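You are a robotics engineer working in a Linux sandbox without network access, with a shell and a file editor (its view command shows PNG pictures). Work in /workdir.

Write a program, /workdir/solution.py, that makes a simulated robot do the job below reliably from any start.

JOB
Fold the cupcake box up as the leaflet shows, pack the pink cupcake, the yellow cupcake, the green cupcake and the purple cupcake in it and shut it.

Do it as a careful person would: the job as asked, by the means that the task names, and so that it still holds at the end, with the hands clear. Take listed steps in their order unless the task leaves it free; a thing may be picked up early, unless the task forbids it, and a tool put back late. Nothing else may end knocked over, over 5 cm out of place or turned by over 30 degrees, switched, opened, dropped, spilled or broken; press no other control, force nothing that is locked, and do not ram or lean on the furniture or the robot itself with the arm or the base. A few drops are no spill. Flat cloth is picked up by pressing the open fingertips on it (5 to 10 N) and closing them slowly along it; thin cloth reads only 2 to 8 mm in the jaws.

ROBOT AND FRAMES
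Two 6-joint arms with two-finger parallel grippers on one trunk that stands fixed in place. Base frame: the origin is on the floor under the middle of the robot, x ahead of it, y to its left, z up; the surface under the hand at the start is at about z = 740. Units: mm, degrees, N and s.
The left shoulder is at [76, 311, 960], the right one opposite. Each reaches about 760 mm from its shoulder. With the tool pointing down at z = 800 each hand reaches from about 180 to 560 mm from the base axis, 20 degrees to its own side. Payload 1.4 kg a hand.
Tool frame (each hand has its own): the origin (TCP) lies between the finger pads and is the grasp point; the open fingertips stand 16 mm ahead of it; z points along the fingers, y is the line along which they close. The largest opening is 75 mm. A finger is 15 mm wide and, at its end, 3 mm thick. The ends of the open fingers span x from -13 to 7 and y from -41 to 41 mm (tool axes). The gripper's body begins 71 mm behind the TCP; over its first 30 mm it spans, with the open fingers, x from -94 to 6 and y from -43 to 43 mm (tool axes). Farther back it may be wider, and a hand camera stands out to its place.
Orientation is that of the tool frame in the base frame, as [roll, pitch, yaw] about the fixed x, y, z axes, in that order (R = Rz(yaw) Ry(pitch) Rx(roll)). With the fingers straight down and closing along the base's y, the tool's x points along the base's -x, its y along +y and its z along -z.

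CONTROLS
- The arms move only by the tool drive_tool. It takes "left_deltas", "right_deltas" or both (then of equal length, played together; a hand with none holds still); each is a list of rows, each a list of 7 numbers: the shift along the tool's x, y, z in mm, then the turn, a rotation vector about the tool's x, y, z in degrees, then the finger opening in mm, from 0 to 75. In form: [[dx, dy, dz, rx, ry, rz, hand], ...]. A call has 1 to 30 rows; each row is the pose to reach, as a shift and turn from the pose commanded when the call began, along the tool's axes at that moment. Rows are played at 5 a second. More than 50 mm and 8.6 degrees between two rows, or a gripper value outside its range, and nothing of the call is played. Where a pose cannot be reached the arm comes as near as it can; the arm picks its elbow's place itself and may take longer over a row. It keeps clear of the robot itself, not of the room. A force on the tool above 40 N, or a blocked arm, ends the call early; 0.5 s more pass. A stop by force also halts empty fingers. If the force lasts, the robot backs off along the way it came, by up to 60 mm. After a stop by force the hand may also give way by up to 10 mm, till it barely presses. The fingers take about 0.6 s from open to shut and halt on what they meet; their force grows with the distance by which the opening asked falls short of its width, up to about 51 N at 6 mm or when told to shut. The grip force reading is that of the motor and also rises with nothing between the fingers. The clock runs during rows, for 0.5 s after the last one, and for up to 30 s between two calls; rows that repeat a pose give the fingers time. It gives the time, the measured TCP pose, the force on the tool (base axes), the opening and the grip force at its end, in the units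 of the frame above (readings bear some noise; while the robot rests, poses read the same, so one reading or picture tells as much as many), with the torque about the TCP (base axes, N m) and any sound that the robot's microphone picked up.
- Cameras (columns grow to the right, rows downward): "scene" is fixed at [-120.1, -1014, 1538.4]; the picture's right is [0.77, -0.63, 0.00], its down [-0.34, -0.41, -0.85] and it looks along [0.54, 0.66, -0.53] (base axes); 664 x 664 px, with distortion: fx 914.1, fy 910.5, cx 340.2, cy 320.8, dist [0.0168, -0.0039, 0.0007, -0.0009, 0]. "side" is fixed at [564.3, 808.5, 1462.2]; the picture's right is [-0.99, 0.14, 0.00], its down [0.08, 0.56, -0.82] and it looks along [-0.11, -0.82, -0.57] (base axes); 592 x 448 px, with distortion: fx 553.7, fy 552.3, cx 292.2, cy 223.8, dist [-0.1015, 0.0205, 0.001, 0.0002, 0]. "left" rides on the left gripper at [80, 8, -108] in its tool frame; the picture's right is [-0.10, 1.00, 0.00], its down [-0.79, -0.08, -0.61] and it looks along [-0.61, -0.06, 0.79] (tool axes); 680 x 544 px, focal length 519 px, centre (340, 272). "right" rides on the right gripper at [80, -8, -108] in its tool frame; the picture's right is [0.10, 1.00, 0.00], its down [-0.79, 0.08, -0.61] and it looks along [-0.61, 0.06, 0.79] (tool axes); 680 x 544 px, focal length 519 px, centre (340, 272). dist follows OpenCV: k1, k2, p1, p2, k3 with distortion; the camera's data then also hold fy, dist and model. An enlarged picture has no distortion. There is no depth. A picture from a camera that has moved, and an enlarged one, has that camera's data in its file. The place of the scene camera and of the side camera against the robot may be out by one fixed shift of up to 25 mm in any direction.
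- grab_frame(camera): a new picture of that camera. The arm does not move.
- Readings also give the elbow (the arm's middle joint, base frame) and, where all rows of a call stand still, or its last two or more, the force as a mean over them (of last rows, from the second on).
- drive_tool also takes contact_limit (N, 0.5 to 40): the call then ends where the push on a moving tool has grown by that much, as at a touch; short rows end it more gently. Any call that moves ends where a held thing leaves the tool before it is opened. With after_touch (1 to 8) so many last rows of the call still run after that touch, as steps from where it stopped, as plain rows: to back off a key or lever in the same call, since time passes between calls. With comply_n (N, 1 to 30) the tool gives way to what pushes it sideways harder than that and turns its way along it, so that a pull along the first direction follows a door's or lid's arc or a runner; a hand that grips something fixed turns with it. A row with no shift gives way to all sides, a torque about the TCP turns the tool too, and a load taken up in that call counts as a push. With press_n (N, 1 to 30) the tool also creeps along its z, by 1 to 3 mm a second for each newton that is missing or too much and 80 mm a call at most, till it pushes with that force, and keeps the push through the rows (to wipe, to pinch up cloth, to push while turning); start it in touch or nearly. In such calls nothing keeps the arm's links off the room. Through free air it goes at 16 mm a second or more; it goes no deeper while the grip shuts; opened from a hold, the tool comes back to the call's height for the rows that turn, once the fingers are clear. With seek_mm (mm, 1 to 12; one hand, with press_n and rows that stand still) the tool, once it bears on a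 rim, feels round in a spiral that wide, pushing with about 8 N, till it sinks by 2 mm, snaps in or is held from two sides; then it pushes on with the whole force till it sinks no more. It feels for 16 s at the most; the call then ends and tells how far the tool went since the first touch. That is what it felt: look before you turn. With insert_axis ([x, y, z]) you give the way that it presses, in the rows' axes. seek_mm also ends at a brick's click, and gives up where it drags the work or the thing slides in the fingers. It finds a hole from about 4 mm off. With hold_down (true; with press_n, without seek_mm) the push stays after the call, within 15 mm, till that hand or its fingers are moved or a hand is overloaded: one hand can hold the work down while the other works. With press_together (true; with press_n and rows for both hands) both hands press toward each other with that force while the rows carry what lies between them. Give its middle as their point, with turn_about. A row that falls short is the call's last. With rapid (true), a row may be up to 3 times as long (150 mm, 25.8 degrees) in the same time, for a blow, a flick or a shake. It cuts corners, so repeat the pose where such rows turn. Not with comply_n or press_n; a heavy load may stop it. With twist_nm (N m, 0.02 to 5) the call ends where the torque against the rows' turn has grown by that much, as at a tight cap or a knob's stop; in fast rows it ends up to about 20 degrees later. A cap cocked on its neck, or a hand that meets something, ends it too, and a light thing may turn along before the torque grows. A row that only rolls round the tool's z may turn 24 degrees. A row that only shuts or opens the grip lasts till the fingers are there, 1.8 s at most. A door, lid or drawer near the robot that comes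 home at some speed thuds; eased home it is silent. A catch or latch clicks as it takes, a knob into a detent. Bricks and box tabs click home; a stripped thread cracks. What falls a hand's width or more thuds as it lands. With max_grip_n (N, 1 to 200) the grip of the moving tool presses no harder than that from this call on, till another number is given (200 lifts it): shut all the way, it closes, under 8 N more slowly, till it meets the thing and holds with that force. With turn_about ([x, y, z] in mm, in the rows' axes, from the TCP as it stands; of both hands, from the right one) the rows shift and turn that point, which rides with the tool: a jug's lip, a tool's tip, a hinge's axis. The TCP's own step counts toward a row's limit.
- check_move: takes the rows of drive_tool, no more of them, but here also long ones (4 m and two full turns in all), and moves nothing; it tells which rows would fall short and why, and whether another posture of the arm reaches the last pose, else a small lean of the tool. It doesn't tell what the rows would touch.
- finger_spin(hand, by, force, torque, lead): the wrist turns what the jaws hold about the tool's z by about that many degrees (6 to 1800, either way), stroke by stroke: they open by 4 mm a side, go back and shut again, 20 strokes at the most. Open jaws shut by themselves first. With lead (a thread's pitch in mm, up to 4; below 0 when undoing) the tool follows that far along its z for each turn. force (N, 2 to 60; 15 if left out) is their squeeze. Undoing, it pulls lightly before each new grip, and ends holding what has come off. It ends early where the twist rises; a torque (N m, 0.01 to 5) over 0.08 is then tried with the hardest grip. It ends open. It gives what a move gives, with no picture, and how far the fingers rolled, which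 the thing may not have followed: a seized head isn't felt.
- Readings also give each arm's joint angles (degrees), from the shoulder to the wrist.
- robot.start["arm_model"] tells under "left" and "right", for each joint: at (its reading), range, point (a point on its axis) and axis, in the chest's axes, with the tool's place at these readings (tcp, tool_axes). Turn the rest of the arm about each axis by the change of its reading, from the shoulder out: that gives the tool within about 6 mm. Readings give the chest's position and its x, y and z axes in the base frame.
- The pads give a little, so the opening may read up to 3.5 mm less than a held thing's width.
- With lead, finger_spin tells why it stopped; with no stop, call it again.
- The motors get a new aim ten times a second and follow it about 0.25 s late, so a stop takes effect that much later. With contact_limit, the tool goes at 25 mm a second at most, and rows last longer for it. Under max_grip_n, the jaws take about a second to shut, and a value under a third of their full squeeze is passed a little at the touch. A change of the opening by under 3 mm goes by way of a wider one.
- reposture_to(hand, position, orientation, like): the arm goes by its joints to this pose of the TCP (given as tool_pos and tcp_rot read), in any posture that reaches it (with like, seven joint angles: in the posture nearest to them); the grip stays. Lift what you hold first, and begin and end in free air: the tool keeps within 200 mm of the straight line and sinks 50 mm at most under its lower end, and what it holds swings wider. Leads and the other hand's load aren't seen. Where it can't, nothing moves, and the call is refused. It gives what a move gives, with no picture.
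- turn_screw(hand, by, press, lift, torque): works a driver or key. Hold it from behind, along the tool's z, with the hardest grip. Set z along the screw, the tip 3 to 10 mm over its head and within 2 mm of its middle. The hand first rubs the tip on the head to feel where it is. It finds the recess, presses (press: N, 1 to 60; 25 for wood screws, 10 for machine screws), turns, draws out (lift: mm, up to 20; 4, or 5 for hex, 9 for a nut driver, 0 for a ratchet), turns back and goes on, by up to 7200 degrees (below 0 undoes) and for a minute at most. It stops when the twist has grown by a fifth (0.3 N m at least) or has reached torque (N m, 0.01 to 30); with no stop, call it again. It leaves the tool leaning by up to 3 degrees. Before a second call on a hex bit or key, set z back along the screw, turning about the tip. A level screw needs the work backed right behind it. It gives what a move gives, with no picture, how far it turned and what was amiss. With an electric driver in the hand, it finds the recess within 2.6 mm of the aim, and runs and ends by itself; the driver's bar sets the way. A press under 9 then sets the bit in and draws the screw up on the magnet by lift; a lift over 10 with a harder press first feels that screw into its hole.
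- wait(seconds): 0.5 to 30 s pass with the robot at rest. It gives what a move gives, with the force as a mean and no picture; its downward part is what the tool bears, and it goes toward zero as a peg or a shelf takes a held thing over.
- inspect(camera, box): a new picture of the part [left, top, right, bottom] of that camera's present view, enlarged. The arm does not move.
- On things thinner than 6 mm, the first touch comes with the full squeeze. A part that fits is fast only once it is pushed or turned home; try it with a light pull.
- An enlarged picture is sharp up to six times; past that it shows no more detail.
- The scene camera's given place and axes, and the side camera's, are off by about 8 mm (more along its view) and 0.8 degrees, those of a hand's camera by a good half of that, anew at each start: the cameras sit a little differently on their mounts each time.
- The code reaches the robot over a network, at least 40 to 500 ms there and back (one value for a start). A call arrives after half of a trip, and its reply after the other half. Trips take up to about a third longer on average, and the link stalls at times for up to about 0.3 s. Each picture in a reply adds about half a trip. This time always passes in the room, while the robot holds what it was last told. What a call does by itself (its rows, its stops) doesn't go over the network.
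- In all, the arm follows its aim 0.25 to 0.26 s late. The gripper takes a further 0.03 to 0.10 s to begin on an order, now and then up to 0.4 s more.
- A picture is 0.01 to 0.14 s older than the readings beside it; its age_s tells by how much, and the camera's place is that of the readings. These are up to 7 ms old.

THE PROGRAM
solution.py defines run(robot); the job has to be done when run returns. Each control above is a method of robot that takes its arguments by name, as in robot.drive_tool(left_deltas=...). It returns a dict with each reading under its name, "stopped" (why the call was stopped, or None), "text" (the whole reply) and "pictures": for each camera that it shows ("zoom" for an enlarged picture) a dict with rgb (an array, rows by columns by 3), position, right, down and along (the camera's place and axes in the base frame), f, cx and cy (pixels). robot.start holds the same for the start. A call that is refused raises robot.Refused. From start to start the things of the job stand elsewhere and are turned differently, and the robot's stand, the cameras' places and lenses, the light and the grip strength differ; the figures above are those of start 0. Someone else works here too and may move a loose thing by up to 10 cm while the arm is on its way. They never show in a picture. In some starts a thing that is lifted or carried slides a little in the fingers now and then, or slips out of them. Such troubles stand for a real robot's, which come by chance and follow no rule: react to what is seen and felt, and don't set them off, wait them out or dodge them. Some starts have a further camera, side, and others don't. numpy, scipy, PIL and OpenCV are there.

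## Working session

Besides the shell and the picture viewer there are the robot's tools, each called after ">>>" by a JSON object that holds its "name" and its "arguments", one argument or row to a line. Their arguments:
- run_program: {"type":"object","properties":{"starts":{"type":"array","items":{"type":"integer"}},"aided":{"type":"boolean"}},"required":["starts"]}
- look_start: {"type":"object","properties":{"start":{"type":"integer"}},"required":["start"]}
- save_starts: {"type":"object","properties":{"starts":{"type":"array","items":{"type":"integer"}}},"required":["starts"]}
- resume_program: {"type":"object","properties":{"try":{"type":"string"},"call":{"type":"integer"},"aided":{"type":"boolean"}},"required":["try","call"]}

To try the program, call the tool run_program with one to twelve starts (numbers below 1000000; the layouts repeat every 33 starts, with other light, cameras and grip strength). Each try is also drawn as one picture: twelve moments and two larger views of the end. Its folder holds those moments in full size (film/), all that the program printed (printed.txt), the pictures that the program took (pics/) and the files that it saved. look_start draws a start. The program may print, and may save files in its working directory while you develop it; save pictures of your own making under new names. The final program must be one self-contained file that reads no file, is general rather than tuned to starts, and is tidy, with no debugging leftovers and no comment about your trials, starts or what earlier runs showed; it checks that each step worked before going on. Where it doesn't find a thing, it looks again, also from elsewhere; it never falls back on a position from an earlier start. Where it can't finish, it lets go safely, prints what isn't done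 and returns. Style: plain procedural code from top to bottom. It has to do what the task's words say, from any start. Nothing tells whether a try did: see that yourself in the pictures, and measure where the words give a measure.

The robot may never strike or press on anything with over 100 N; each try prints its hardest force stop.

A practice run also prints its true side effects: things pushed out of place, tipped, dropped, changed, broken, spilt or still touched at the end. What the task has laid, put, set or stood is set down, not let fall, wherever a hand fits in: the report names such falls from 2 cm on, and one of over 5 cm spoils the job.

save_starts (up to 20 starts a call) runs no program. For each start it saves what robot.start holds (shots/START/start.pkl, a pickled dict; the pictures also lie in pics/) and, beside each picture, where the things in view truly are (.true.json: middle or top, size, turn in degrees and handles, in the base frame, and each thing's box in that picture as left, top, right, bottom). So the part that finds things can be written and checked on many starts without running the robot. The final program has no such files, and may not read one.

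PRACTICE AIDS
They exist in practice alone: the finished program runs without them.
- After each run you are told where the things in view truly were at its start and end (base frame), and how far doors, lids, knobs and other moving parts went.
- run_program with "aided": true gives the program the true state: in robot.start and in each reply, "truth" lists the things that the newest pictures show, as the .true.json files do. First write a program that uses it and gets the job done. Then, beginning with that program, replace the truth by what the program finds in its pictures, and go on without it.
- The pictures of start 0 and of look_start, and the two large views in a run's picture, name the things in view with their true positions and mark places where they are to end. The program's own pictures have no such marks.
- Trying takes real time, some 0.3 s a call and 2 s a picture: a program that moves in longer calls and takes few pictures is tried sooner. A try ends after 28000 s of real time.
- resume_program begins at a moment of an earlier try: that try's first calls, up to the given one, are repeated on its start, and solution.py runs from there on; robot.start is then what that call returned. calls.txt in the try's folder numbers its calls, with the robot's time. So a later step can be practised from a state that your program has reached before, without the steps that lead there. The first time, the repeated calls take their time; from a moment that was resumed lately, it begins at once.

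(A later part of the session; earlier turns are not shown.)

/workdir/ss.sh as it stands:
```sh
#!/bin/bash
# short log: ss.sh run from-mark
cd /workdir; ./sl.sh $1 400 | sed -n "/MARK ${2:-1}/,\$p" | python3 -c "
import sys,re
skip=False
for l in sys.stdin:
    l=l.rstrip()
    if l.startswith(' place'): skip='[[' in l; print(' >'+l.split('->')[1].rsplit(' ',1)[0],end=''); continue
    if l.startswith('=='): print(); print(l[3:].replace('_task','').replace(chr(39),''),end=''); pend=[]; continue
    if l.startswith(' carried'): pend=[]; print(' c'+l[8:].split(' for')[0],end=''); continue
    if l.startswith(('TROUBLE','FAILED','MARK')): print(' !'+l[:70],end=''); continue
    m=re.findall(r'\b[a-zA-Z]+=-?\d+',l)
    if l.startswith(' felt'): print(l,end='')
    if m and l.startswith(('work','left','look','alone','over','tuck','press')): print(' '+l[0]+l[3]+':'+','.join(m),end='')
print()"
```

>>> {"name": "run_program", "arguments": {
  "starts": [0,4,14,16,18,9,1,7],
  "aided": true
}}

```text
start 0: the program ran to its end; ended at 2403 s after 882 calls; force stops 0; side effects: none; picture: runs/089_start0/film.png
truly, at the start (base frame, mm): cupcake box middle [473.0, -168.0, 741.0], turned -163.0 degrees; pink cupcake middle [511.0, 173.0, 761.0], turned -126.0 degrees; cupcake box inside top [473.0, -170.0, 743.0], turned -163.0 degrees; yellow cupcake middle [498.0, 83.0, 761.0], turned -34.0 degrees; green cupcake middle [591.0, 31.0, 761.0], turned -16.0 degrees; purple cupcake middle [621.0, 151.0, 761.0], turned -171.0 degrees; cupcake box right front ear middle [343.0, -94.0, 741.0], turned to -0.0 degrees (shut 90.0, open 0.0); cupcake box right side middle [374.0, -198.0, 741.0], turned to -0.0 degrees (shut 90.0, open 0.0); cupcake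 box front wall middle [442.0, -64.0, 741.0], turned to -0.0 degrees (shut 90.0, open 0.0); cupcake box wall top middle [433.0, -36.0, 741.0], turned to -0.0 degrees (shut 90.0, open 0.0); cupcake box inner wall middle [425.0, -8.0, 741.0], turned to -0.0 degrees (shut 90.0, open 0.0); cupcake box right back ear middle [405.0, -301.0, 741.0], turned to 0.0 degrees (shut 90.0, open 0.0); cupcake box back wall middle [504.0, -272.0, 741.0], turned to -0.0 degrees (shut 90.0, open 0.0); cupcake box left front ear middle [541.0, -36.0, 741.0], turned to -0.0 degrees (shut 90.0, open 0.0); cupcake box left side middle [572.0, -139.0, 741.0], turned to -0.0 degrees (shut 90.0, open 0.0); cupcake box right lid wing middle [445.0, -400.0, 741.0], turned to 0.0 degrees (shut 90.0, open 0.0)
truly, at the end (base frame, mm): cupcake box middle [409.0, -79.0, 741.0], turned 165.0 degrees; pink cupcake middle [385.0, -42.0, 764.0], turned -122.0 degrees; cupcake box inside top [409.0, -81.0, 743.0], turned 165.0 degrees; yellow cupcake middle [371.0, -104.0, 764.0], turned -26.0 degrees; green cupcake middle [426.0, -121.0, 764.0], turned 8.0 degrees; purple cupcake middle [449.0, -61.0, 764.0], turned -112.0 degrees; cupcake box right back ear middle [344.0, -143.0, 767.0], turned to 89.5 degrees (shut 90.0, open 0.0); cupcake box back wall middle [388.0, -159.0, 768.0], turned to 87.7 degrees (shut 90.0, open 0.0); cupcake box left back ear middle [434.0, -167.0, 767.0], turned to 89.5 degrees (shut 90.0, open 0.0); cupcake box lid middle [407.0, -86.0, 793.0], turned to 93.4 degrees (shut 90.0, open 0.0); cupcake box right lid wing middle [340.0, -65.0, 773.0], turned to 92.6 degrees (shut 90.0, open 0.0); cupcake box right side middle [336.0, -60.0, 768.0], turned to 91.4 degrees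 (shut 90.0, open 0.0); cupcake box right front ear middle [384.0, 9.0, 767.0], turned to 89.6 degrees (shut 90.0, open 0.0); cupcake box wall top middle [429.0, -3.0, 795.0], turned to 90.3 degrees (shut 90.0, open 0.0); cupcake box left lid wing middle [476.0, -101.0, 773.0], turned to 94.7 degrees (shut 90.0, open 0.0); cupcake box front wall middle [430.0, 0.0, 768.0], turned to 89.5 degrees (shut 90.0, open 0.0)
truly, parts that move: cupcake box right front ear turns from 90 (shut) to 0 (open) degrees: -0 at the start, -74 to 151.6 on the way, 89.6 at the end; cupcake box right side turns from 90 (shut) to 0 (open) degrees: -0 at the start, -0 to 161.5 on the way, 91.4 at the end; cupcake box front wall turns from 90 (shut) to 0 (open) degrees: -0 at the start, -0.2 to 90 on the way, 89.5 at the end; cupcake box wall top turns from 90 (shut) to 0 (open) degrees: -0 at the start, -0 to 97.3 on the way, 90.3 at the end; cupcake box inner wall turns from 90 (shut) to 0 (open) degrees: -0 at the start, -0 to 102.4 on the way, 88.9 at the end; cupcake box right back ear turns from 90 (shut) to 0 (open) degrees: 0 at the start, -74.3 to 149.8 on the way, 89.5 at the end; cupcake box back wall turns from 90 (shut) to 0 (open) degrees: -0 at the start, -0 to 90.5 on the way, 87.7 at the end; cupcake box left front ear turns from 90 (shut) to 0 (open) degrees: -0 at the start, -28 to 152.9 on the way, 89.6 at the end

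start 4: the program ran to its end; ended at 2670 s after 959 calls; force stops 0; side effects: none; picture: runs/089_start4/film.png
truly, at the start (base frame, mm): cupcake box middle [532.0, -214.0, 741.0], turned 167.0 degrees; pink cupcake middle [487.0, 117.0, 761.0], turned 62.0 degrees; cupcake box inside top [532.0, -215.0, 743.0], turned 167.0 degrees; yellow cupcake middle [640.0, 244.0, 761.0], turned 156.0 degrees; green cupcake middle [624.0, 85.0, 761.0], turned 104.0 degrees; purple cupcake middle [463.0, 33.0, 761.0], turned 130.0 degrees; cupcake box right front ear middle [455.0, -86.0, 741.0], turned to -0.0 degrees (shut 90.0, open 0.0); cupcake box right side middle [432.0, -191.0, 741.0], turned to -0.0 degrees (shut 90.0, open 0.0); cupcake box right back ear middle [408.0, -296.0, 741.0], turned to 0.0 degrees (shut 90.0, open 0.0); cupcake box inner wall middle [569.0, -50.0, 741.0], turned to -0.0 degrees (shut 90.0, open 0.0); cupcake box wall top middle [563.0, -79.0, 741.0], turned to -0.0 degrees (shut 90.0, open 0.0); cupcake box front wall middle [556.0, -108.0, 741.0], turned to -0.0 degrees (shut 90.0, open 0.0); cupcake box back wall middle [509.0, -319.0, 741.0], turned to -0.0 degrees (shut 90.0, open 0.0); cupcake box right lid wing middle [395.0, -403.0, 741.0], turned to 0.0 degrees (shut 90.0, open 0.0)
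truly, at the end (base frame, mm): cupcake box middle [496.0, 121.0, 741.0], turned 165.0 degrees; pink cupcake middle [534.0, 140.0, 764.0], turned -109.0 degrees; cupcake box inside top [496.0, 119.0, 743.0], turned 165.0 degrees; yellow cupcake middle [482.0, 155.0, 764.0], turned 38.0 degrees; green cupcake middle [456.0, 92.0, 764.0], turned 5.0 degrees; purple cupcake middle [521.0, 80.0, 764.0], turned 150.0 degrees; cupcake box right front ear middle [471.0, 208.0, 767.0], turned to 89.6 degrees (shut 90.0, open 0.0); cupcake box wall top middle [516.0, 197.0, 795.0], turned to 81.1 degrees (shut 90.0, open 0.0); cupcake box right side middle [423.0, 140.0, 768.0], turned to 91.4 degrees (shut 90.0, open 0.0); cupcake box right lid wing middle [427.0, 134.0, 771.0], turned to 94.1 degrees (shut 90.0, open 0.0)
truly, parts that move: cupcake box right front ear turns from 90 (shut) to 0 (open) degrees: -0 at the start, -42.7 to 151.7 on the way, 89.6 at the end; cupcake box right side turns from 90 (shut) to 0 (open) degrees: -0 at the start, -0.1 to 152.4 on the way, 91.4 at the end; cupcake box right back ear turns from 90 (shut) to 0 (open) degrees: 0 at the start, -43.1 to 149.6 on the way, 89.5 at the end; cupcake box inner wall turns from 90 (shut) to 0 (open) degrees: -0 at the start, -0 to 109.1 on the way, 98 at the end; cupcake box wall top turns from 90 (shut) to 0 (open) degrees: -0 at the start, -0 to 97.4 on the way, 81.1 at the end; cupcake box front wall turns from 90 (shut) to 0 (open) degrees: -0 at the start, -1.4 to 90.4 on the way, 89.5 at the end; cupcake box back wall turns from 90 (shut) to 0 (open) degrees: -0 at the start, -0 to 90.5 on the way, 87.8 at the end; cupcake box right lid wing turns from 90 (shut) to 0 (open) degrees: 0 at the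 start, -0.1 to 158.6 on the way, 94.1 at the end
Trying again: an arm was held up: stopped in row 24 (right hand): the arm was blocked (hand on something outside); the commanded pose is now the measured one

start 14: the program ran to its end; ended at 2632 s after 918 calls; force stops 0; side effects: none; picture: runs/089_start14/film.png
truly, at the start (base frame, mm): cupcake box middle [387.0, -210.0, 741.0], turned 124.0 degrees; pink cupcake middle [539.0, 68.0, 761.0], turned 33.0 degrees; cupcake box inside top [385.0, -211.0, 743.0], turned 124.0 degrees; yellow cupcake middle [625.0, 101.0, 761.0], turned -80.0 degrees; green cupcake middle [453.0, 82.0, 761.0], turned -82.0 degrees; purple cupcake middle [594.0, 205.0, 761.0], turned 90.0 degrees; cupcake box right side middle [329.0, -124.0, 741.0], turned to -0.0 degrees (shut 90.0, open 0.0); cupcake box back wall middle [297.0, -271.0, 741.0], turned to -0.0 degrees (shut 90.0, open 0.0); cupcake box right back ear middle [240.0, -185.0, 741.0], turned to 0.0 degrees (shut 90.0, open 0.0); cupcake box front wall middle [476.0, -150.0, 741.0], turned to -0.0 degrees (shut 90.0, open 0.0); cupcake box right front ear middle [418.0, -65.0, 741.0], turned to -0.0 degrees (shut 90.0, open 0.0); cupcake box wall top middle [501.0, -133.0, 741.0], turned to -0.0 degrees (shut 90.0, open 0.0); cupcake box left side middle [444.0, -296.0, 741.0], turned to -0.0 degrees (shut 90.0, open 0.0); cupcake box inner wall middle [526.0, -116.0, 741.0], turned to -0.0 degrees (shut 90.0, open 0.0); cupcake box left back ear middle [355.0, -356.0, 741.0], turned to 0.0 degrees (shut 90.0, open 0.0); cupcake box left front ear middle [533.0, -235.0, 741.0], turned to -0.0 degrees (shut 90.0, open 0.0)
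truly, at the end (base frame, mm): cupcake box middle [407.0, -50.0, 741.0], turned 164.0 degrees; pink cupcake middle [387.0, -12.0, 764.0], turned 69.0 degrees; cupcake box inside top [407.0, -52.0, 743.0], turned 164.0 degrees; yellow cupcake middle [368.0, -73.0, 764.0], turned 167.0 degrees; green cupcake middle [428.0, -92.0, 764.0], turned -145.0 degrees; purple cupcake middle [450.0, -31.0, 764.0], turned 95.0 degrees; cupcake box right back ear middle [341.0, -113.0, 767.0], turned to 89.5 degrees (shut 90.0, open 0.0); cupcake box back wall middle [385.0, -130.0, 768.0], turned to 87.8 degrees (shut 90.0, open 0.0); cupcake box left back ear middle [431.0, -138.0, 767.0], turned to 89.5 degrees (shut 90.0, open 0.0); cupcake box lid middle [405.0, -57.0, 792.0], turned to 94.2 degrees (shut 90.0, open 0.0); cupcake box right lid wing middle [338.0, -35.0, 771.0], turned to 94.3 degrees (shut 90.0, open 0.0); cupcake box right side middle [334.0, -30.0, 768.0], turned to 91.4 degrees (shut 90.0, open 0.0); cupcake box right front ear middle [383.0, 38.0, 767.0], turned to 89.6 degrees (shut 90.0, open 0.0)
truly, parts that move: cupcake box right side turns from 90 (shut) to 0 (open) degrees: -0 at the start, -0 to 147.8 on the way, 91.4 at the end; cupcake box back wall turns from 90 (shut) to 0 (open) degrees: -0 at the start, -0 to 90.5 on the way, 87.8 at the end; cupcake box right back ear turns from 90 (shut) to 0 (open) degrees: 0 at the start, -27.7 to 152.4 on the way, 89.5 at the end; cupcake box front wall turns from 90 (shut) to 0 (open) degrees: -0 at the start, -5.4 to 90 on the way, 89.5 at the end; cupcake box right front ear turns from 90 (shut) to 0 (open) degrees: -0 at the start, -27.4 to 152.9 on the way, 89.6 at the end; cupcake box wall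 top turns from 90 (shut) to 0 (open) degrees: -0 at the start, -0.2 to 97.3 on the way, 91.8 at the end; cupcake box left side turns from 90 (shut) to 0 (open) degrees: -0 at the start, -0 to 154.4 on the way, 91.4 at the end; cupcake box inner wall turns from 90 (shut) to 0 (open) degrees: -0 at the start, -0.2 to 108.2 on the way, 87.4 at the end

start 16: the program ran to its end; ended at 1897 s after 711 calls; force stops 0; side effects: none; picture: runs/089_start16/film.png
truly, at the start (base frame, mm): cupcake box middle [340.0, -202.0, 741.0], turned -57.0 degrees; pink cupcake middle [680.0, 144.0, 761.0], turned 165.0 degrees; cupcake box inside top [341.0, -201.0, 743.0], turned -57.0 degrees; yellow cupcake middle [366.0, 39.0, 761.0], turned 138.0 degrees; green cupcake middle [558.0, 85.0, 761.0], turned -34.0 degrees; purple cupcake middle [708.0, 2.0, 761.0], turned 148.0 degrees; cupcake box right side middle [397.0, -288.0, 741.0], turned to -0.0 degrees (shut 90.0, open 0.0); cupcake box right front ear middle [307.0, -347.0, 741.0], turned to -0.0 degrees (shut 90.0, open 0.0); cupcake box front wall middle [250.0, -261.0, 741.0], turned to -0.0 degrees (shut 90.0, open 0.0); cupcake box right back ear middle [487.0, -228.0, 741.0], turned to 0.0 degrees (shut 90.0, open 0.0); cupcake box back wall middle [430.0, -142.0, 741.0], turned to -0.0 degrees (shut 90.0, open 0.0); cupcake box wall top middle [225.0, -278.0, 741.0], turned to -0.0 degrees (shut 90.0, open 0.0); cupcake box left side middle [283.0, -116.0, 741.0], turned to -0.0 degrees (shut 90.0, open 0.0); cupcake box inner wall middle [200.0, -294.0, 741.0], turned to -0.0 degrees (shut 90.0, open 0.0); cupcake box left front ear middle [194.0, -175.0, 741.0], turned to -0.0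 degrees (shut 90.0, open 0.0); cupcake box left back ear middle [373.0, -56.0, 741.0], turned to 0.0 degrees (shut 90.0, open 0.0)
truly, at the end (base frame, mm): cupcake box middle [379.0, -54.0, 741.0], turned 4.0 degrees; pink cupcake middle [571.0, 283.0, 761.0], turned 124.0 degrees; cupcake box inside top [379.0, -53.0, 743.0], turned 4.0 degrees; yellow cupcake middle [497.0, 232.0, 761.0], turned 154.0 degrees; green cupcake middle [568.0, 207.0, 761.0], turned -36.0 degrees; purple cupcake middle [599.0, 178.0, 761.0], turned 113.0 degrees; cupcake box inner wall middle [386.0, -149.0, 806.0], turned to 62.7 degrees (shut 90.0, open 0.0); cupcake box lid flap middle [359.0, 254.0, 753.0], turned to 0.5 degrees (shut 90.0, open 0.0); cupcake box wall top middle [387.0, -169.0, 787.0], turned to 28.7 degrees (shut 90.0, open 0.0); cupcake box left lid wing middle [273.0, 153.0, 749.0], turned to 0.7 degrees (shut 90.0, open 0.0); cupcake box left front ear middle [337.0, -135.0, 768.0], turned to 91.2 degrees (shut 90.0, open 0.0); cupcake box front wall middle [386.0, -152.0, 762.0], turned to 51.7 degrees (shut 90.0, open 0.0); cupcake box lid middle [365.0, 156.0, 749.0], turned to -1.3 degrees (shut 90.0, open 0.0); cupcake box left side middle [303.0, -59.0, 768.0], turned to 89.4 degrees (shut 90.0, open 0.0); cupcake box right front ear middle [432.0, -129.0, 769.0], turned to 89.8 degrees (shut 90.0, open 0.0); cupcake box right lid wing middle [457.0, 166.0, 749.0], turned to 0.7 degrees (shut 90.0, open 0.0)
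truly, parts that move: cupcake box right side turns from 90 (shut) to 0 (open) degrees: -0 at the start, -0 to 147 on the way, 88.2 at the end; cupcake box right front ear turns from 90 (shut) to 0 (open) degrees: -0 at the start, -25.1 to 151.5 on the way, 89.8 at the end; cupcake box front wall turns from 90 (shut) to 0 (open) degrees: -0 at the start, -1.4 to 89.8 on the way, 51.7 at the end; cupcake box right back ear turns from 90 (shut) to 0 (open) degrees: 0 at the start, -25.4 to 148.4 on the way, 87.3 at the end; cupcake box back wall turns from 90 (shut) to 0 (open) degrees: -0 at the start, -0 to 19.8 on the way, 4 at the end; cupcake box wall top turns from 90 (shut) to 0 (open) degrees: -0 at the start, -0.3 to 83.3 on the way, 28.7 at the end; cupcake box left side turns from 90 (shut) to 0 (open) degrees: -0 at the start, -0 to 149.1 on the way, 89.4 at the end; cupcake box inner wall turns from 90 (shut) to 0 (open) degrees: -0 at the start, -0 to 109.2 on the way, 62.7 at the end
Trying again: the purple cupcake is not in the hand
Trying again: an arm was held up: stopped in row 24 (right hand): the held thing left the tool; the commanded pose is now the measured one

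start 18: the program ran to its end; ended at 2551 s after 983 calls; force stops 0; side effects: none; picture: runs/089_start18/film.png
truly, at the start (base frame, mm): cupcake box middle [398.0, -260.0, 741.0], turned -53.0 degrees; pink cupcake middle [501.0, 172.0, 761.0], turned 20.0 degrees; cupcake box inside top [399.0, -259.0, 743.0], turned -53.0 degrees; yellow cupcake middle [528.0, 71.0, 761.0], turned -144.0 degrees; green cupcake middle [387.0, 30.0, 761.0], turned 143.0 degrees; purple cupcake middle [680.0, 39.0, 761.0], turned -54.0 degrees; cupcake box left side middle [335.0, -177.0, 741.0], turned to -0.0 degrees (shut 90.0, open 0.0); cupcake box left back ear middle [421.0, -113.0, 741.0], turned to 0.0 degrees (shut 90.0, open 0.0); cupcake box left front ear middle [250.0, -242.0, 741.0], turned to -0.0 degrees (shut 90.0, open 0.0); cupcake box back wall middle [484.0, -194.0, 741.0], turned to -0.0 degrees (shut 90.0, open 0.0); cupcake box front wall middle [311.0, -325.0, 741.0], turned to -0.0 degrees (shut 90.0, open 0.0); cupcake box wall top middle [287.0, -343.0, 741.0], turned to -0.0 degrees (shut 90.0, open 0.0); cupcake box right side middle [460.0, -342.0, 741.0], turned to -0.0 degrees (shut 90.0, open 0.0); cupcake box left lid wing middle [513.0, -56.0, 741.0], turned to 0.0 degrees (shut 90.0, open 0.0); cupcake box inner wall middle [264.0, -361.0, 741.0], turned to -0.0 degrees (shut 90.0, open 0.0); cupcake box lid middle [566.0, -132.0, 741.0], turned to 0.0 degrees (shut 90.0, open 0.0)
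truly, at the end (base frame, mm): cupcake box middle [449.0, -2.0, 741.0], turned 167.0 degrees; pink cupcake middle [426.0, 33.0, 764.0], turned 71.0 degrees; cupcake box inside top [449.0, -4.0, 743.0], turned 167.0 degrees; yellow cupcake middle [419.0, -27.0, 764.0], turned 163.0 degrees; green cupcake middle [473.0, -47.0, 764.0], turned -66.0 degrees; purple cupcake middle [489.0, 16.0, 764.0], turned -84.0 degrees; leaflet middle [435.0, -602.0, 873.0], turned -129.0 degrees; cupcake box right back ear middle [386.0, -68.0, 767.0], turned to 89.5 degrees (shut 90.0, open 0.0); cupcake box back wall middle [431.0, -83.0, 768.0], turned to 87.8 degrees (shut 90.0, open 0.0); cupcake box left back ear middle [477.0, -89.0, 767.0], turned to 89.5 degrees (shut 90.0, open 0.0); cupcake box wall top middle [467.0, 74.0, 795.0], turned to 90.4 degrees (shut 90.0, open 0.0); cupcake box front wall middle [468.0, 77.0, 768.0], turned to 89.5 degrees (shut 90.0, open 0.0); cupcake box inner wall middle [466.0, 70.0, 768.0], turned to 88.9 degrees (shut 90.0, open 0.0); cupcake box lid flap middle [465.0, 66.0, 766.0], turned to 85.1 degrees (shut 90.0, open 0.0); cupcake box lid middle [448.0, -9.0, 791.0], turned to 94.6 degrees (shut 90.0, open 0.0); cupcake box right side middle [376.0, 15.0, 768.0], turned to 91.4 degrees (shut 90.0, open 0.0)
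truly, parts that move: cupcake box left side turns from 90 (shut) to 0 (open) degrees: -0 at the start, -0 to 148.8 on the way, 91.3 at the end; cupcake box left back ear turns from 90 (shut) to 0 (open) degrees: 0 at the start, -29.4 to 151.7 on the way, 89.5 at the end; cupcake box left front ear turns from 90 (shut) to 0 (open) degrees: -0 at the start, -29 to 150.4 on the way, 89.6 at the end; cupcake box back wall turns from 90 (shut) to 0 (open) degrees: -0 at the start, -1.1 to 90.5 on the way, 87.8 at the end; cupcake box front wall turns from 90 (shut) to 0 (open) degrees: -0 at the start, -2.3 to 90.5 on the way, 89.5 at the end; cupcake box wall top turns from 90 (shut) to 0 (open) degrees: -0 at the start, -0.2 to 97.8 on the way, 90.4 at the end; cupcake box right side turns from 90 (shut) to 0 (open) degrees: -0 at the start, -0 to 154.2 on the way, 91.4 at the end; cupcake box left lid wing turns from 90 (shut) to 0 (open) degrees: 0 at the start, -0.1 to 159.3 on the way, 94.3 at the end

start 9: the program ran to its end; ended at 2167 s after 858 calls; force stops 0; side effects: none; picture: runs/089_start9/film.png
truly, at the start (base frame, mm): cupcake box middle [437.0, -223.0, 741.0], turned 178.0 degrees; pink cupcake middle [456.0, 33.0, 761.0], turned 3.0 degrees; cupcake box inside top [437.0, -225.0, 743.0], turned 178.0 degrees; yellow cupcake middle [350.0, 187.0, 761.0], turned -129.0 degrees; green cupcake middle [349.0, 94.0, 761.0], turned 133.0 degrees; purple cupcake middle [472.0, 194.0, 761.0], turned 162.0 degrees; cupcake box right side middle [334.0, -220.0, 741.0], turned to -0.0 degrees (shut 90.0, open 0.0); cupcake box right front ear middle [337.0, -113.0, 741.0], turned to -0.0 degrees (shut 90.0, open 0.0); cupcake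 box right back ear middle [331.0, -328.0, 741.0], turned to 0.0 degrees (shut 90.0, open 0.0); cupcake box front wall middle [440.0, -115.0, 741.0], turned to -0.0 degrees (shut 90.0, open 0.0); cupcake box back wall middle [434.0, -331.0, 741.0], turned to -0.0 degrees (shut 90.0, open 0.0); cupcake box wall top middle [441.0, -85.0, 741.0], turned to -0.0 degrees (shut 90.0, open 0.0); cupcake box inner wall middle [442.0, -56.0, 741.0], turned to -0.0 degrees (shut 90.0, open 0.0); cupcake box left side middle [540.0, -226.0, 741.0], turned to -0.0 degrees (shut 90.0, open 0.0); cupcake box left front ear middle [543.0, -118.0, 741.0], turned to -0.0 degrees (shut 90.0, open 0.0); cupcake box right lid wing middle [339.0, -435.0, 741.0], turned to 0.0 degrees (shut 90.0, open 0.0)
truly, at the end (base frame, mm): cupcake box middle [491.0, -3.0, 741.0], turned 165.0 degrees; yellow cupcake middle [465.0, 31.0, 764.0], turned -158.0 degrees; green cupcake middle [515.0, -51.0, 764.0], turned 114.0 degrees; purple cupcake middle [527.0, 14.0, 764.0], turned 153.0 degrees; cupcake box back wall middle [470.0, -82.0, 768.0], turned to 87.8 degrees (shut 90.0, open 0.0); cupcake box right back ear middle [426.0, -67.0, 767.0], turned to 89.5 degrees (shut 90.0, open 0.0); cupcake box left back ear middle [516.0, -90.0, 767.0], turned to 89.5 degrees (shut 90.0, open 0.0); cupcake box wall top middle [511.0, 73.0, 795.0], turned to 87.8 degrees (shut 90.0, open 0.0); cupcake box lid middle [489.0, -9.0, 791.0], turned to 94.7 degrees (shut 90.0, open 0.0); cupcake box front wall middle [512.0, 77.0, 768.0], turned to 89.5 degrees (shut 90.0, open 0.0); cupcake box right side middle [417.0, 17.0, 768.0], turned to 91.4 degrees (shut 90.0, open 0.0); cupcake box inner wall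 middle [510.0, 70.0, 769.0], turned to 91.4 degrees (shut 90.0, open 0.0)
truly, parts that move: cupcake box right side turns from 90 (shut) to 0 (open) degrees: -0 at the start, -0.1 to 150.8 on the way, 91.4 at the end; cupcake box right front ear turns from 90 (shut) to 0 (open) degrees: -0 at the start, -37 to 152.5 on the way, 89.6 at the end; cupcake box right back ear turns from 90 (shut) to 0 (open) degrees: 0 at the start, -37.4 to 152 on the way, 89.5 at the end; cupcake box front wall turns from 90 (shut) to 0 (open) degrees: -0 at the start, -4.2 to 89.9 on the way, 89.5 at the end; cupcake box back wall turns from 90 (shut) to 0 (open) degrees: -0 at the start, -1.7 to 90.5 on the way, 87.8 at the end; cupcake box wall top turns from 90 (shut) to 0 (open) degrees: -0 at the start, -0.2 to 97.2 on the way, 87.8 at the end; cupcake box inner wall turns from 90 (shut) to 0 (open) degrees: -0 at the start, -0 to 106.8 on the way, 91.4 at the end; cupcake box left side turns from 90 (shut) to 0 (open) degrees: -0 at the start, -0 to 152.4 on the way, 91.3 at the end

start 1: the program ran to its end; ended at 1476 s after 520 calls; force stops 2, the hardest at 40 N; side effects: none; picture: runs/089_start1/film.png
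truly, at the start (base frame, mm): cupcake box middle [524.0, -277.0, 741.0], turned 143.0 degrees; pink cupcake middle [457.0, -34.0, 761.0], turned -40.0 degrees; cupcake box inside top [523.0, -279.0, 743.0], turned 143.0 degrees; yellow cupcake middle [528.0, -52.0, 761.0], turned -82.0 degrees; green cupcake middle [622.0, 226.0, 761.0], turned 130.0 degrees; purple cupcake middle [637.0, 50.0, 761.0], turned 148.0 degrees; cupcake box right side middle [441.0, -215.0, 741.0], turned to -0.0 degrees (shut 90.0, open 0.0); cupcake box right back ear middle [377.0, -302.0, 741.0], turned to 0.0 degrees (shut 90.0, open 0.0); cupcake box right front ear middle [506.0, -130.0, 741.0], turned to -0.0 degrees (shut 90.0, open 0.0); cupcake box right lid wing middle [321.0, -393.0, 741.0], turned to 0.0 degrees (shut 90.0, open 0.0); cupcake box back wall middle [459.0, -364.0, 741.0], turned to -0.0 degrees (shut 90.0, open 0.0); cupcake box front wall middle [589.0, -191.0, 741.0], turned to -0.0 degrees (shut 90.0, open 0.0); cupcake box lid middle [397.0, -446.0, 741.0], turned to 0.0 degrees (shut 90.0, open 0.0); cupcake box wall top middle [607.0, -167.0, 741.0], turned to -0.0 degrees (shut 90.0, open 0.0); cupcake box inner wall middle [625.0, -143.0, 741.0], turned to -0.0 degrees (shut 90.0, open 0.0)
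truly, at the end (base frame, mm): cupcake box middle [451.0, -332.0, 741.0], turned 133.0 degrees; pink cupcake middle [466.0, 246.0, 761.0], turned -40.0 degrees; cupcake box inside top [450.0, -333.0, 743.0], turned 133.0 degrees; yellow cupcake middle [349.0, 250.0, 761.0], turned -2.0 degrees; green cupcake middle [622.0, 226.0, 761.0], turned 130.0 degrees; purple cupcake middle [543.0, 248.0, 761.0], turned 149.0 degrees; cupcake box right back ear middle [316.0, -346.0, 768.0], turned to -8.3 degrees (shut 90.0, open 0.0); cupcake box right lid wing middle [232.0, -413.0, 742.0], turned to 0.8 degrees (shut 90.0, open 0.0); cupcake box right side middle [397.0, -275.0, 768.0], turned to 85.0 degrees (shut 90.0, open 0.0); cupcake box back wall middle [373.0, -406.0, 742.0], turned to 0.7 degrees (shut 90.0, open 0.0); cupcake box lid middle [298.0, -477.0, 742.0], turned to -0.9 degrees (shut 90.0, open 0.0); cupcake box left back ear middle [431.0, -466.0, 768.0], turned to -11.1 degrees (shut 90.0, open 0.0); cupcake box left side middle [505.0, -389.0, 768.0], turned to 86.7 degrees (shut 90.0, open 0.0); cupcake box lid flap middle [227.0, -545.0, 742.0], turned to 0.2 degrees (shut 90.0, open 0.0); cupcake box left lid wing middle [359.0, -547.0, 742.0], turned to 0.8 degrees (shut 90.0, open 0.0); cupcake box right front ear middle [472.0, -198.0, 768.0], turned to -8.3 degrees (shut 90.0, open 0.0)
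truly, parts that move: cupcake box right side turns from 90 (shut) to 0 (open) degrees: -0 at the start, -0 to 143.8 on the way, 85 at the end; cupcake box right back ear turns from 90 (shut) to 0 (open) degrees: 0 at the start, -19.8 to 1.9 on the way, -8.3 at the end; cupcake box right front ear turns from 90 (shut) to 0 (open) degrees: -0 at the start, -19.8 to 0.2 on the way, -8.3 at the end; cupcake box right lid wing turns from 90 (shut) to 0 (open) degrees: 0 at the start, 0 to 1.4 on the way, 0.8 at the end; cupcake box back wall turns from 90 (shut) to 0 (open) degrees: -0 at the start, -0.1 to 15.2 on the way, 0.7 at the end; cupcake box front wall turns from 90 (shut) to 0 (open) degrees: -0 at the start, -0.1 to 2.4 on the way, 0.3 at the end; cupcake box lid turns from 90 (shut) to 0 (open) degrees: 0 at the start, -1 to 0.1 on the way, -0.9 at the end; cupcake box wall top turns from 90 (shut) to 0 (open) degrees: -0 at the start, -0 to 0.2 on the way, -0 at the end
Trying again: an arm was held up: stopped in row 6 (right hand): the force on the tool passed its limit at 40 N (the readings are from after the stop); the commanded pose is now the measured one
Trying again: an arm was held up: stopped in row 20 (right hand): the held thing left the tool; the commanded pose is now the measured one
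Trying again: an arm was held up: stopped in row 20 (right hand): the force on the tool passed its limit at 40 N (the readings are from after the stop); the commanded pose is now the measured one

start 7: the program ran to its end; ended at 2493 s after 984 calls; force stops 0; side effects: none; picture: runs/089_start7/film.png
truly, at the start (base frame, mm): cupcake box middle [436.0, -179.0, 741.0], turned -175.0 degrees; pink cupcake middle [341.0, 163.0, 761.0], turned 137.0 degrees; cupcake box inside top [436.0, -180.0, 743.0], turned -175.0 degrees; yellow cupcake middle [513.0, 73.0, 761.0], turned 49.0 degrees; green cupcake middle [424.0, 92.0, 761.0], turned 57.0 degrees; purple cupcake middle [460.0, 274.0, 761.0], turned -17.0 degrees; cupcake box right front ear middle [323.0, -81.0, 741.0], turned to -0.0 degrees (shut 90.0, open 0.0); cupcake box right side middle [333.0, -188.0, 741.0], turned to -0.0 degrees (shut 90.0, open 0.0); cupcake box front wall middle [426.0, -71.0, 741.0], turned to -0.0 degrees (shut 90.0, open 0.0); cupcake box wall top middle [423.0, -41.0, 741.0], turned to -0.0 degrees (shut 90.0, open 0.0); cupcake box right back ear middle [343.0, -295.0, 741.0], turned to 0.0 degrees (shut 90.0, open 0.0); cupcake box inner wall middle [420.0, -12.0, 741.0], turned to -0.0 degrees (shut 90.0, open 0.0); cupcake box back wall middle [446.0, -287.0, 741.0], turned to -0.0 degrees (shut 90.0, open 0.0); cupcake box left front ear middle [528.0, -62.0, 741.0], turned to -0.0 degrees (shut 90.0, open 0.0); cupcake box left side middle [539.0, -169.0, 741.0], turned to -0.0 degrees (shut 90.0, open 0.0); cupcake box right lid wing middle [364.0, -401.0, 741.0], turned to 0.0 degrees (shut 90.0, open 0.0)
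truly, at the end (base frame, mm): cupcake box middle [410.0, -36.0, 741.0], turned 151.0 degrees; pink cupcake middle [449.0, -30.0, 764.0], turned -12.0 degrees; cupcake box inside top [409.0, -38.0, 743.0], turned 151.0 degrees; yellow cupcake middle [421.0, -88.0, 764.0], turned 171.0 degrees; green cupcake middle [372.0, -55.0, 764.0], turned 88.0 degrees; cupcake box back wall middle [369.0, -108.0, 768.0], turned to 87.8 degrees (shut 90.0, open 0.0); cupcake box right back ear middle [331.0, -82.0, 767.0], turned to 89.5 degrees (shut 90.0, open 0.0); cupcake box left back ear middle [412.0, -127.0, 767.0], turned to 89.5 degrees (shut 90.0, open 0.0); cupcake box lid middle [406.0, -42.0, 791.0], turned to 94.7 degrees (shut 90.0, open 0.0); cupcake box right lid wing middle [347.0, -6.0, 771.0], turned to 95.6 degrees (shut 90.0, open 0.0); cupcake box right front ear middle [408.0, 55.0, 767.0], turned to 89.6 degrees (shut 90.0, open 0.0)
truly, parts that move: cupcake box right front ear turns from 90 (shut) to 0 (open) degrees: -0 at the start, -25.8 to 153.1 on the way, 89.6 at the end; cupcake box right side turns from 90 (shut) to 0 (open) degrees: -0 at the start, -0 to 147.3 on the way, 91.2 at the end; cupcake box front wall turns from 90 (shut) to 0 (open) degrees: -0 at the start, -3.3 to 90 on the way, 89.6 at the end; cupcake box wall top turns from 90 (shut) to 0 (open) degrees: -0 at the start, -0.2 to 96.5 on the way, 80.6 at the end; cupcake box right back ear turns from 90 (shut) to 0 (open) degrees: 0 at the start, -26.1 to 153.2 on the way, 89.5 at the end; cupcake box inner wall turns from 90 (shut) to 0 (open) degrees: -0 at the start, -0.2 to 109.6 on the way, 98.5 at the end; cupcake box back wall turns from 90 (shut) to 0 (open) degrees: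 -0 at the start, -0.2 to 90.5 on the way, 87.8 at the end; cupcake box left front ear turns from 90 (shut) to 0 (open) degrees: -0 at the start, -35.9 to 153.1 on the way, 89.6 at the end
Trying again: an arm was held up: stopped in row 1 (right hand): the held thing left the tool; the commanded pose is now the measured one
```

```bash
cd /workdir; for s in 16 1; do echo "#### $s"; ./ss.sh 089_start$s 0; done; cat sl.sh
```

```text
#### 16
 !MARK 0 call 39 t77 {'drive_tool': (19,33),'grab_frame': (18,18),'inspe !TROUBLE the purple cupcake is not in the hand !MARK 1 call 128 t264 {'drive_tool': (71,101),'grab_frame': (45,42),'in
lever (left side,55) t264 > [[440,-200,-60]] c 1 [363 -204 -57] c 1 [411 -204 -56] wk:rs=11,B=19,ls=50 lt:rs=1,B=6,ls=17 lk:B=4,ls=19
fold (left side,104) t373 > [[440,-200,-60]] lk:B=2 c 2 [443 -198 -59] felt 0.2 wk:ls=101 lt:ls=58
tilt (right side,55) t462 > [[400,-80,-105]] lt:ls=58 c 1 [403 -88 -104] wk:rs=48,B=19,ls=50 lt:rs=25,B=4,ls=58
fold (right side,104) t538 > [] felt -1.3 wk:rs=98,rbe=-2 lt:rs=56
squeeze (right side,155) t577 > [[400,-80,-90]] lt:ls=58 c 1 [406 -86 -90] wk:rs=137,rfe=-4,rbe=-4 lt:rs=81,rfe=-1,rbe=-1
squeeze (right side,172) t638 > [] wk:rs=143,rfe=-15,rbe=-15 lt:rs=85,rfe=-3,rbe=-4
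squeeze (right side,172) t681 > [] wk:rs=145,rfe=-19,rbe=-19 lt:rs=88,rfe=-11,rbe=-11
squeeze (left side,155) t722 > [[320,40,-135]] lt:ls=58 c 1 [324 28 -134] wk:ls=136,lfe=-4,lbe=-4 lt:ls=81,lfe=-1,lbe=-1
squeeze (left side,172) t787 > [[400,-200,-45],[360,-120,-15]] lt:rs=88 c 1 [398 -194 -45] lt:rs=88 c 1 [360 -118 -16] wk:ls=143,lfe=-13,lbe=-13 lt:ls=86,lfe=-5,lbe=-5
squeeze (left side,172) t880 > [] wk:ls=146,lfe=-20,lbe=-20 lt:ls=87,lfe=-14,lbe=-15 !MARK 2 call 367 t918 {'drive_tool': (224,370),'grab_frame': (83,70),'i
ear (right front ear,155) t918 > [] wk:rs=90,rfe=152 lt:rs=88,rfe=90 lk:B=2
ear (left front ear,155) t981 > [[400,-160,0]] lt:ls=89 c 1 [404 -161 0] wk:ls=92,lfe=153 lt:ls=89,lfe=91
ear (left back ear,155) t1065 > [[360,-200,-60],[360,-120,-75]] lt:rs=88 c 1 [355 -193 -59] lt:rs=88 c 1 [358 -117 -75] wk:F=2,lbe=150 lt:F=0,ls=90,lbe=89
ear (right back ear,155) t1179 > [[400,-80,-120]] lt:ls=90 c 1 [399 -84 -119] wk:F=4,rbe=148,B=2 lt:rs=88,F=0,rbe=88 !MARK 3 call 486 t1272 {'drive_tool': (307,537),'grab_frame': (99,81),'
tilt (front,32) t1272 > [[400,-160,-60],[400,-120,-45]] lt:rs=88 c 1 [399 -153 -60] lt:rs=88 c 1 [399 -120 -46] wk:F=32 lt:F=15,B=3,ls=90
roll () t1375 > [[320,-200,-15],[320,0,0]] lt:rs=88 c 1 [317 -191 -16] lt:rs=88 c 1 [318 -1 0] felt -2.2 wk:F=90,T=82,I=11 !TROUBLE an arm was held up: stopped in row 24 (right hand): the held t
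roll () t1477 > [[360,-120,0]] lt:rs=88 c 1 [357 -112 0] wk:T=47 an:rfe=116,F=49,B=8,T=16,I=106,lfe=103 an:rfe=92,F=54,B=4,T=35,I=85,lfe=91 an:rfe=90,F=51,T=33,I=59
roll () t1560 > [] wk:T=45 an:rs=90,rfe=106,B=9,T=13,I=108,lfe=119 an:F=54 an:rfe=92,B=4,T=33,I=87,lfe=91 an:rs=88,rfe=90,F=52,T=29,I=62
roll () t1618 > [[320,-80,0]] lt:rs=88 c 1 [325 -80 0] wk:T=41 an:rfe=105,B=7,T=17,I=105,lfe=114 an:rfe=94,B=4,T=32,I=89,lfe=91 an:rfe=90,I=62
roll () t1696 > [[360,-120,0]] lt:rs=88 c 1 [357 -116 0] wk:T=41 an:rfe=126,F=53,B=8,T=12,I=109,lfe=107 an:rfe=129,F=55 an:rfe=95,B=4,T=32,I=88,lfe=91 an:rfe=90,F=52,T=29,I=63
roll () t1779 > [] wk:T=40 an:rfe=104,B=8,T=17,I=105,lfe=111 an:rfe=96,F=55,B=4,T=29,I=91,lfe=91 an:rfe=90,F=52,I=63
roll () t1837 > [] wk:T=40 an:rfe=117,F=50,B=8,T=17,I=105,lfe=103 an:rfe=90,F=54,B=4,T=34,I=85,lfe=91 an:F=52,T=29,I=63 !FAILED roll the front wall it did not work in 8 tries !MARK end call 711 t1896 {'drive_tool': (469,844),'grab_frame': (129,10
#### 1
 !MARK 0 call 39 t81 {'drive_tool': (19,27),'grab_frame': (18,24),'inspe !MARK 1 call 94 t210 {'drive_tool': (52,73),'grab_frame': (32,37),'insp
lever (right side,55) t210 > [[480,-120,135]] c 1 [486 -135 148] c 2 [484 -118 136] wk:rs=51,B=15,F=2,ls=7 lt:rs=16,B=4,ls=1 lk:rs=20,B=0
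fold (right side,104) t336 > [] felt -0.2 wk:rs=97 lt:rs=55,F=0
tilt (left side,55) t374 > [[400,-120,240]] lt:rs=54 c 1 [440 -113 208] lt:rs=55 c 1 [409 -107 239] wk:rs=56,rbe=2,B=3,ls=36 lt:B=0,ls=18
fold (left side,104) t488 > [] felt -2 wk:ls=102 lt:ls=58
squeeze (left side,155) t527 > [[360,0,240]] lt:ls=58 c 1 [365 -10 240] wk:lbe=-3,ls=136,lfe=-3 lt:lbe=-1,ls=81,lfe=-1
squeeze (left side,172) t589 > [] wk:lbe=-9,ls=139,lfe=-9 lt:lbe=-1,ls=82,lfe=0
squeeze (right side,155) t630 > [[400,-40,270]] lt:ls=82 c 1 [399 -38 269] !TROUBLE an arm was held up: stopped in row 6 (right hand): the force o
squeeze (right side,172) t682 > [[360,-80,285]] lt:ls=82 c 1 [365 -77 285] wk:rs=136,rbe=-4,rfe=-4 lt:rs=81,rbe=-1,rfe=-1
squeeze (left side,172) t746 > [[440,-240,330]] lt:rs=81 c 1 [439 -234 330] wk:lbe=-6,ls=138,lfe=-6 lt:lbe=-1,ls=82,lfe=0
squeeze (left side,172) t818 > [] wk:lbe=-5,ls=137,lfe=-5 lt:lbe=-1,ls=82,lfe=0
squeeze (left side,172) t858 > [] wk:lbe=-4,ls=136,lfe=-4 lt:lbe=-1,ls=82,lfe=-1
squeeze (left side,172) t898 > [] wk:lbe=-6,ls=138,lfe=-6 lt:lbe=-1,ls=82,lfe=0
squeeze (left side,172) t937 > [] !TROUBLE an arm was held up: stopped in row 20 (right hand): the held t
squeeze (left side,172) t978 > [[440,-360,390]] lt:ls=83 c 1 [446 -354 390] wk:lbe=-6,ls=138,lfe=-6 lt:lbe=-1,ls=83,lfe=0
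squeeze (left side,172) t1058 > [] wk:lbe=-13,ls=141,lfe=-13 lt:lbe=-2,ls=83,lfe=-2
squeeze (left side,172) t1102 > [] wk:lbe=-14,ls=142,lfe=-15 lt:lbe=-4,ls=84,lfe=-4
squeeze (left side,172) t1145 > [[480,-360,405]] wk:rs=92 lt:rs=81 c 1 [480 -362 404] wk:lbe=-22,ls=146,lfe=-22 lt:lbe=-11,ls=88,lfe=-11
squeeze (right side,172) t1211 > [[480,-320,450],[440,-240,510]] lt:rs=81 c 1 [482 -324 449] lt:rs=81 c 1 [445 -244 509] wk:rs=138,rbe=-6,rfe=-6 lt:rs=82,rbe=-1,rfe=0
squeeze (right side,172) t1298 > [] !TROUBLE an arm was held up: stopped in row 20 (right hand): the force 
squeeze (right side,172) t1333 > [[440,-320,495]] lt:rs=82 c 1 [449 -316 496] wk:rs=138,rbe=-7,rfe=-7 lt:rs=82,rbe=-1,rfe=0
squeeze (right side,172) t1395 > [] wk:rs=142,rbe=-15,rfe=-15 lt:rs=84,rbe=-3,rfe=-3
squeeze (right side,172) t1434 > [] wk:rs=144,rbe=-19,rfe=-19 lt:rs=85,rbe=-8,rfe=-8 !FAILED fold the sides up it did not work in 22 tries !MARK end call 520 t1474 {'drive_tool': (309,558),'grab_frame': (104,97
#!/bin/bash
# sl.sh run [width]
cd /workdir; cat runs/$1/log.txt | sed 's/\.0\b//g; s/\. / /g; s/\.\]/]/g; s/  */ /g; s/, /,/g; s/\[ /[/g; s/-0\b\([] ]\)/0\1/g' | cut -c1-${2:-170}
```

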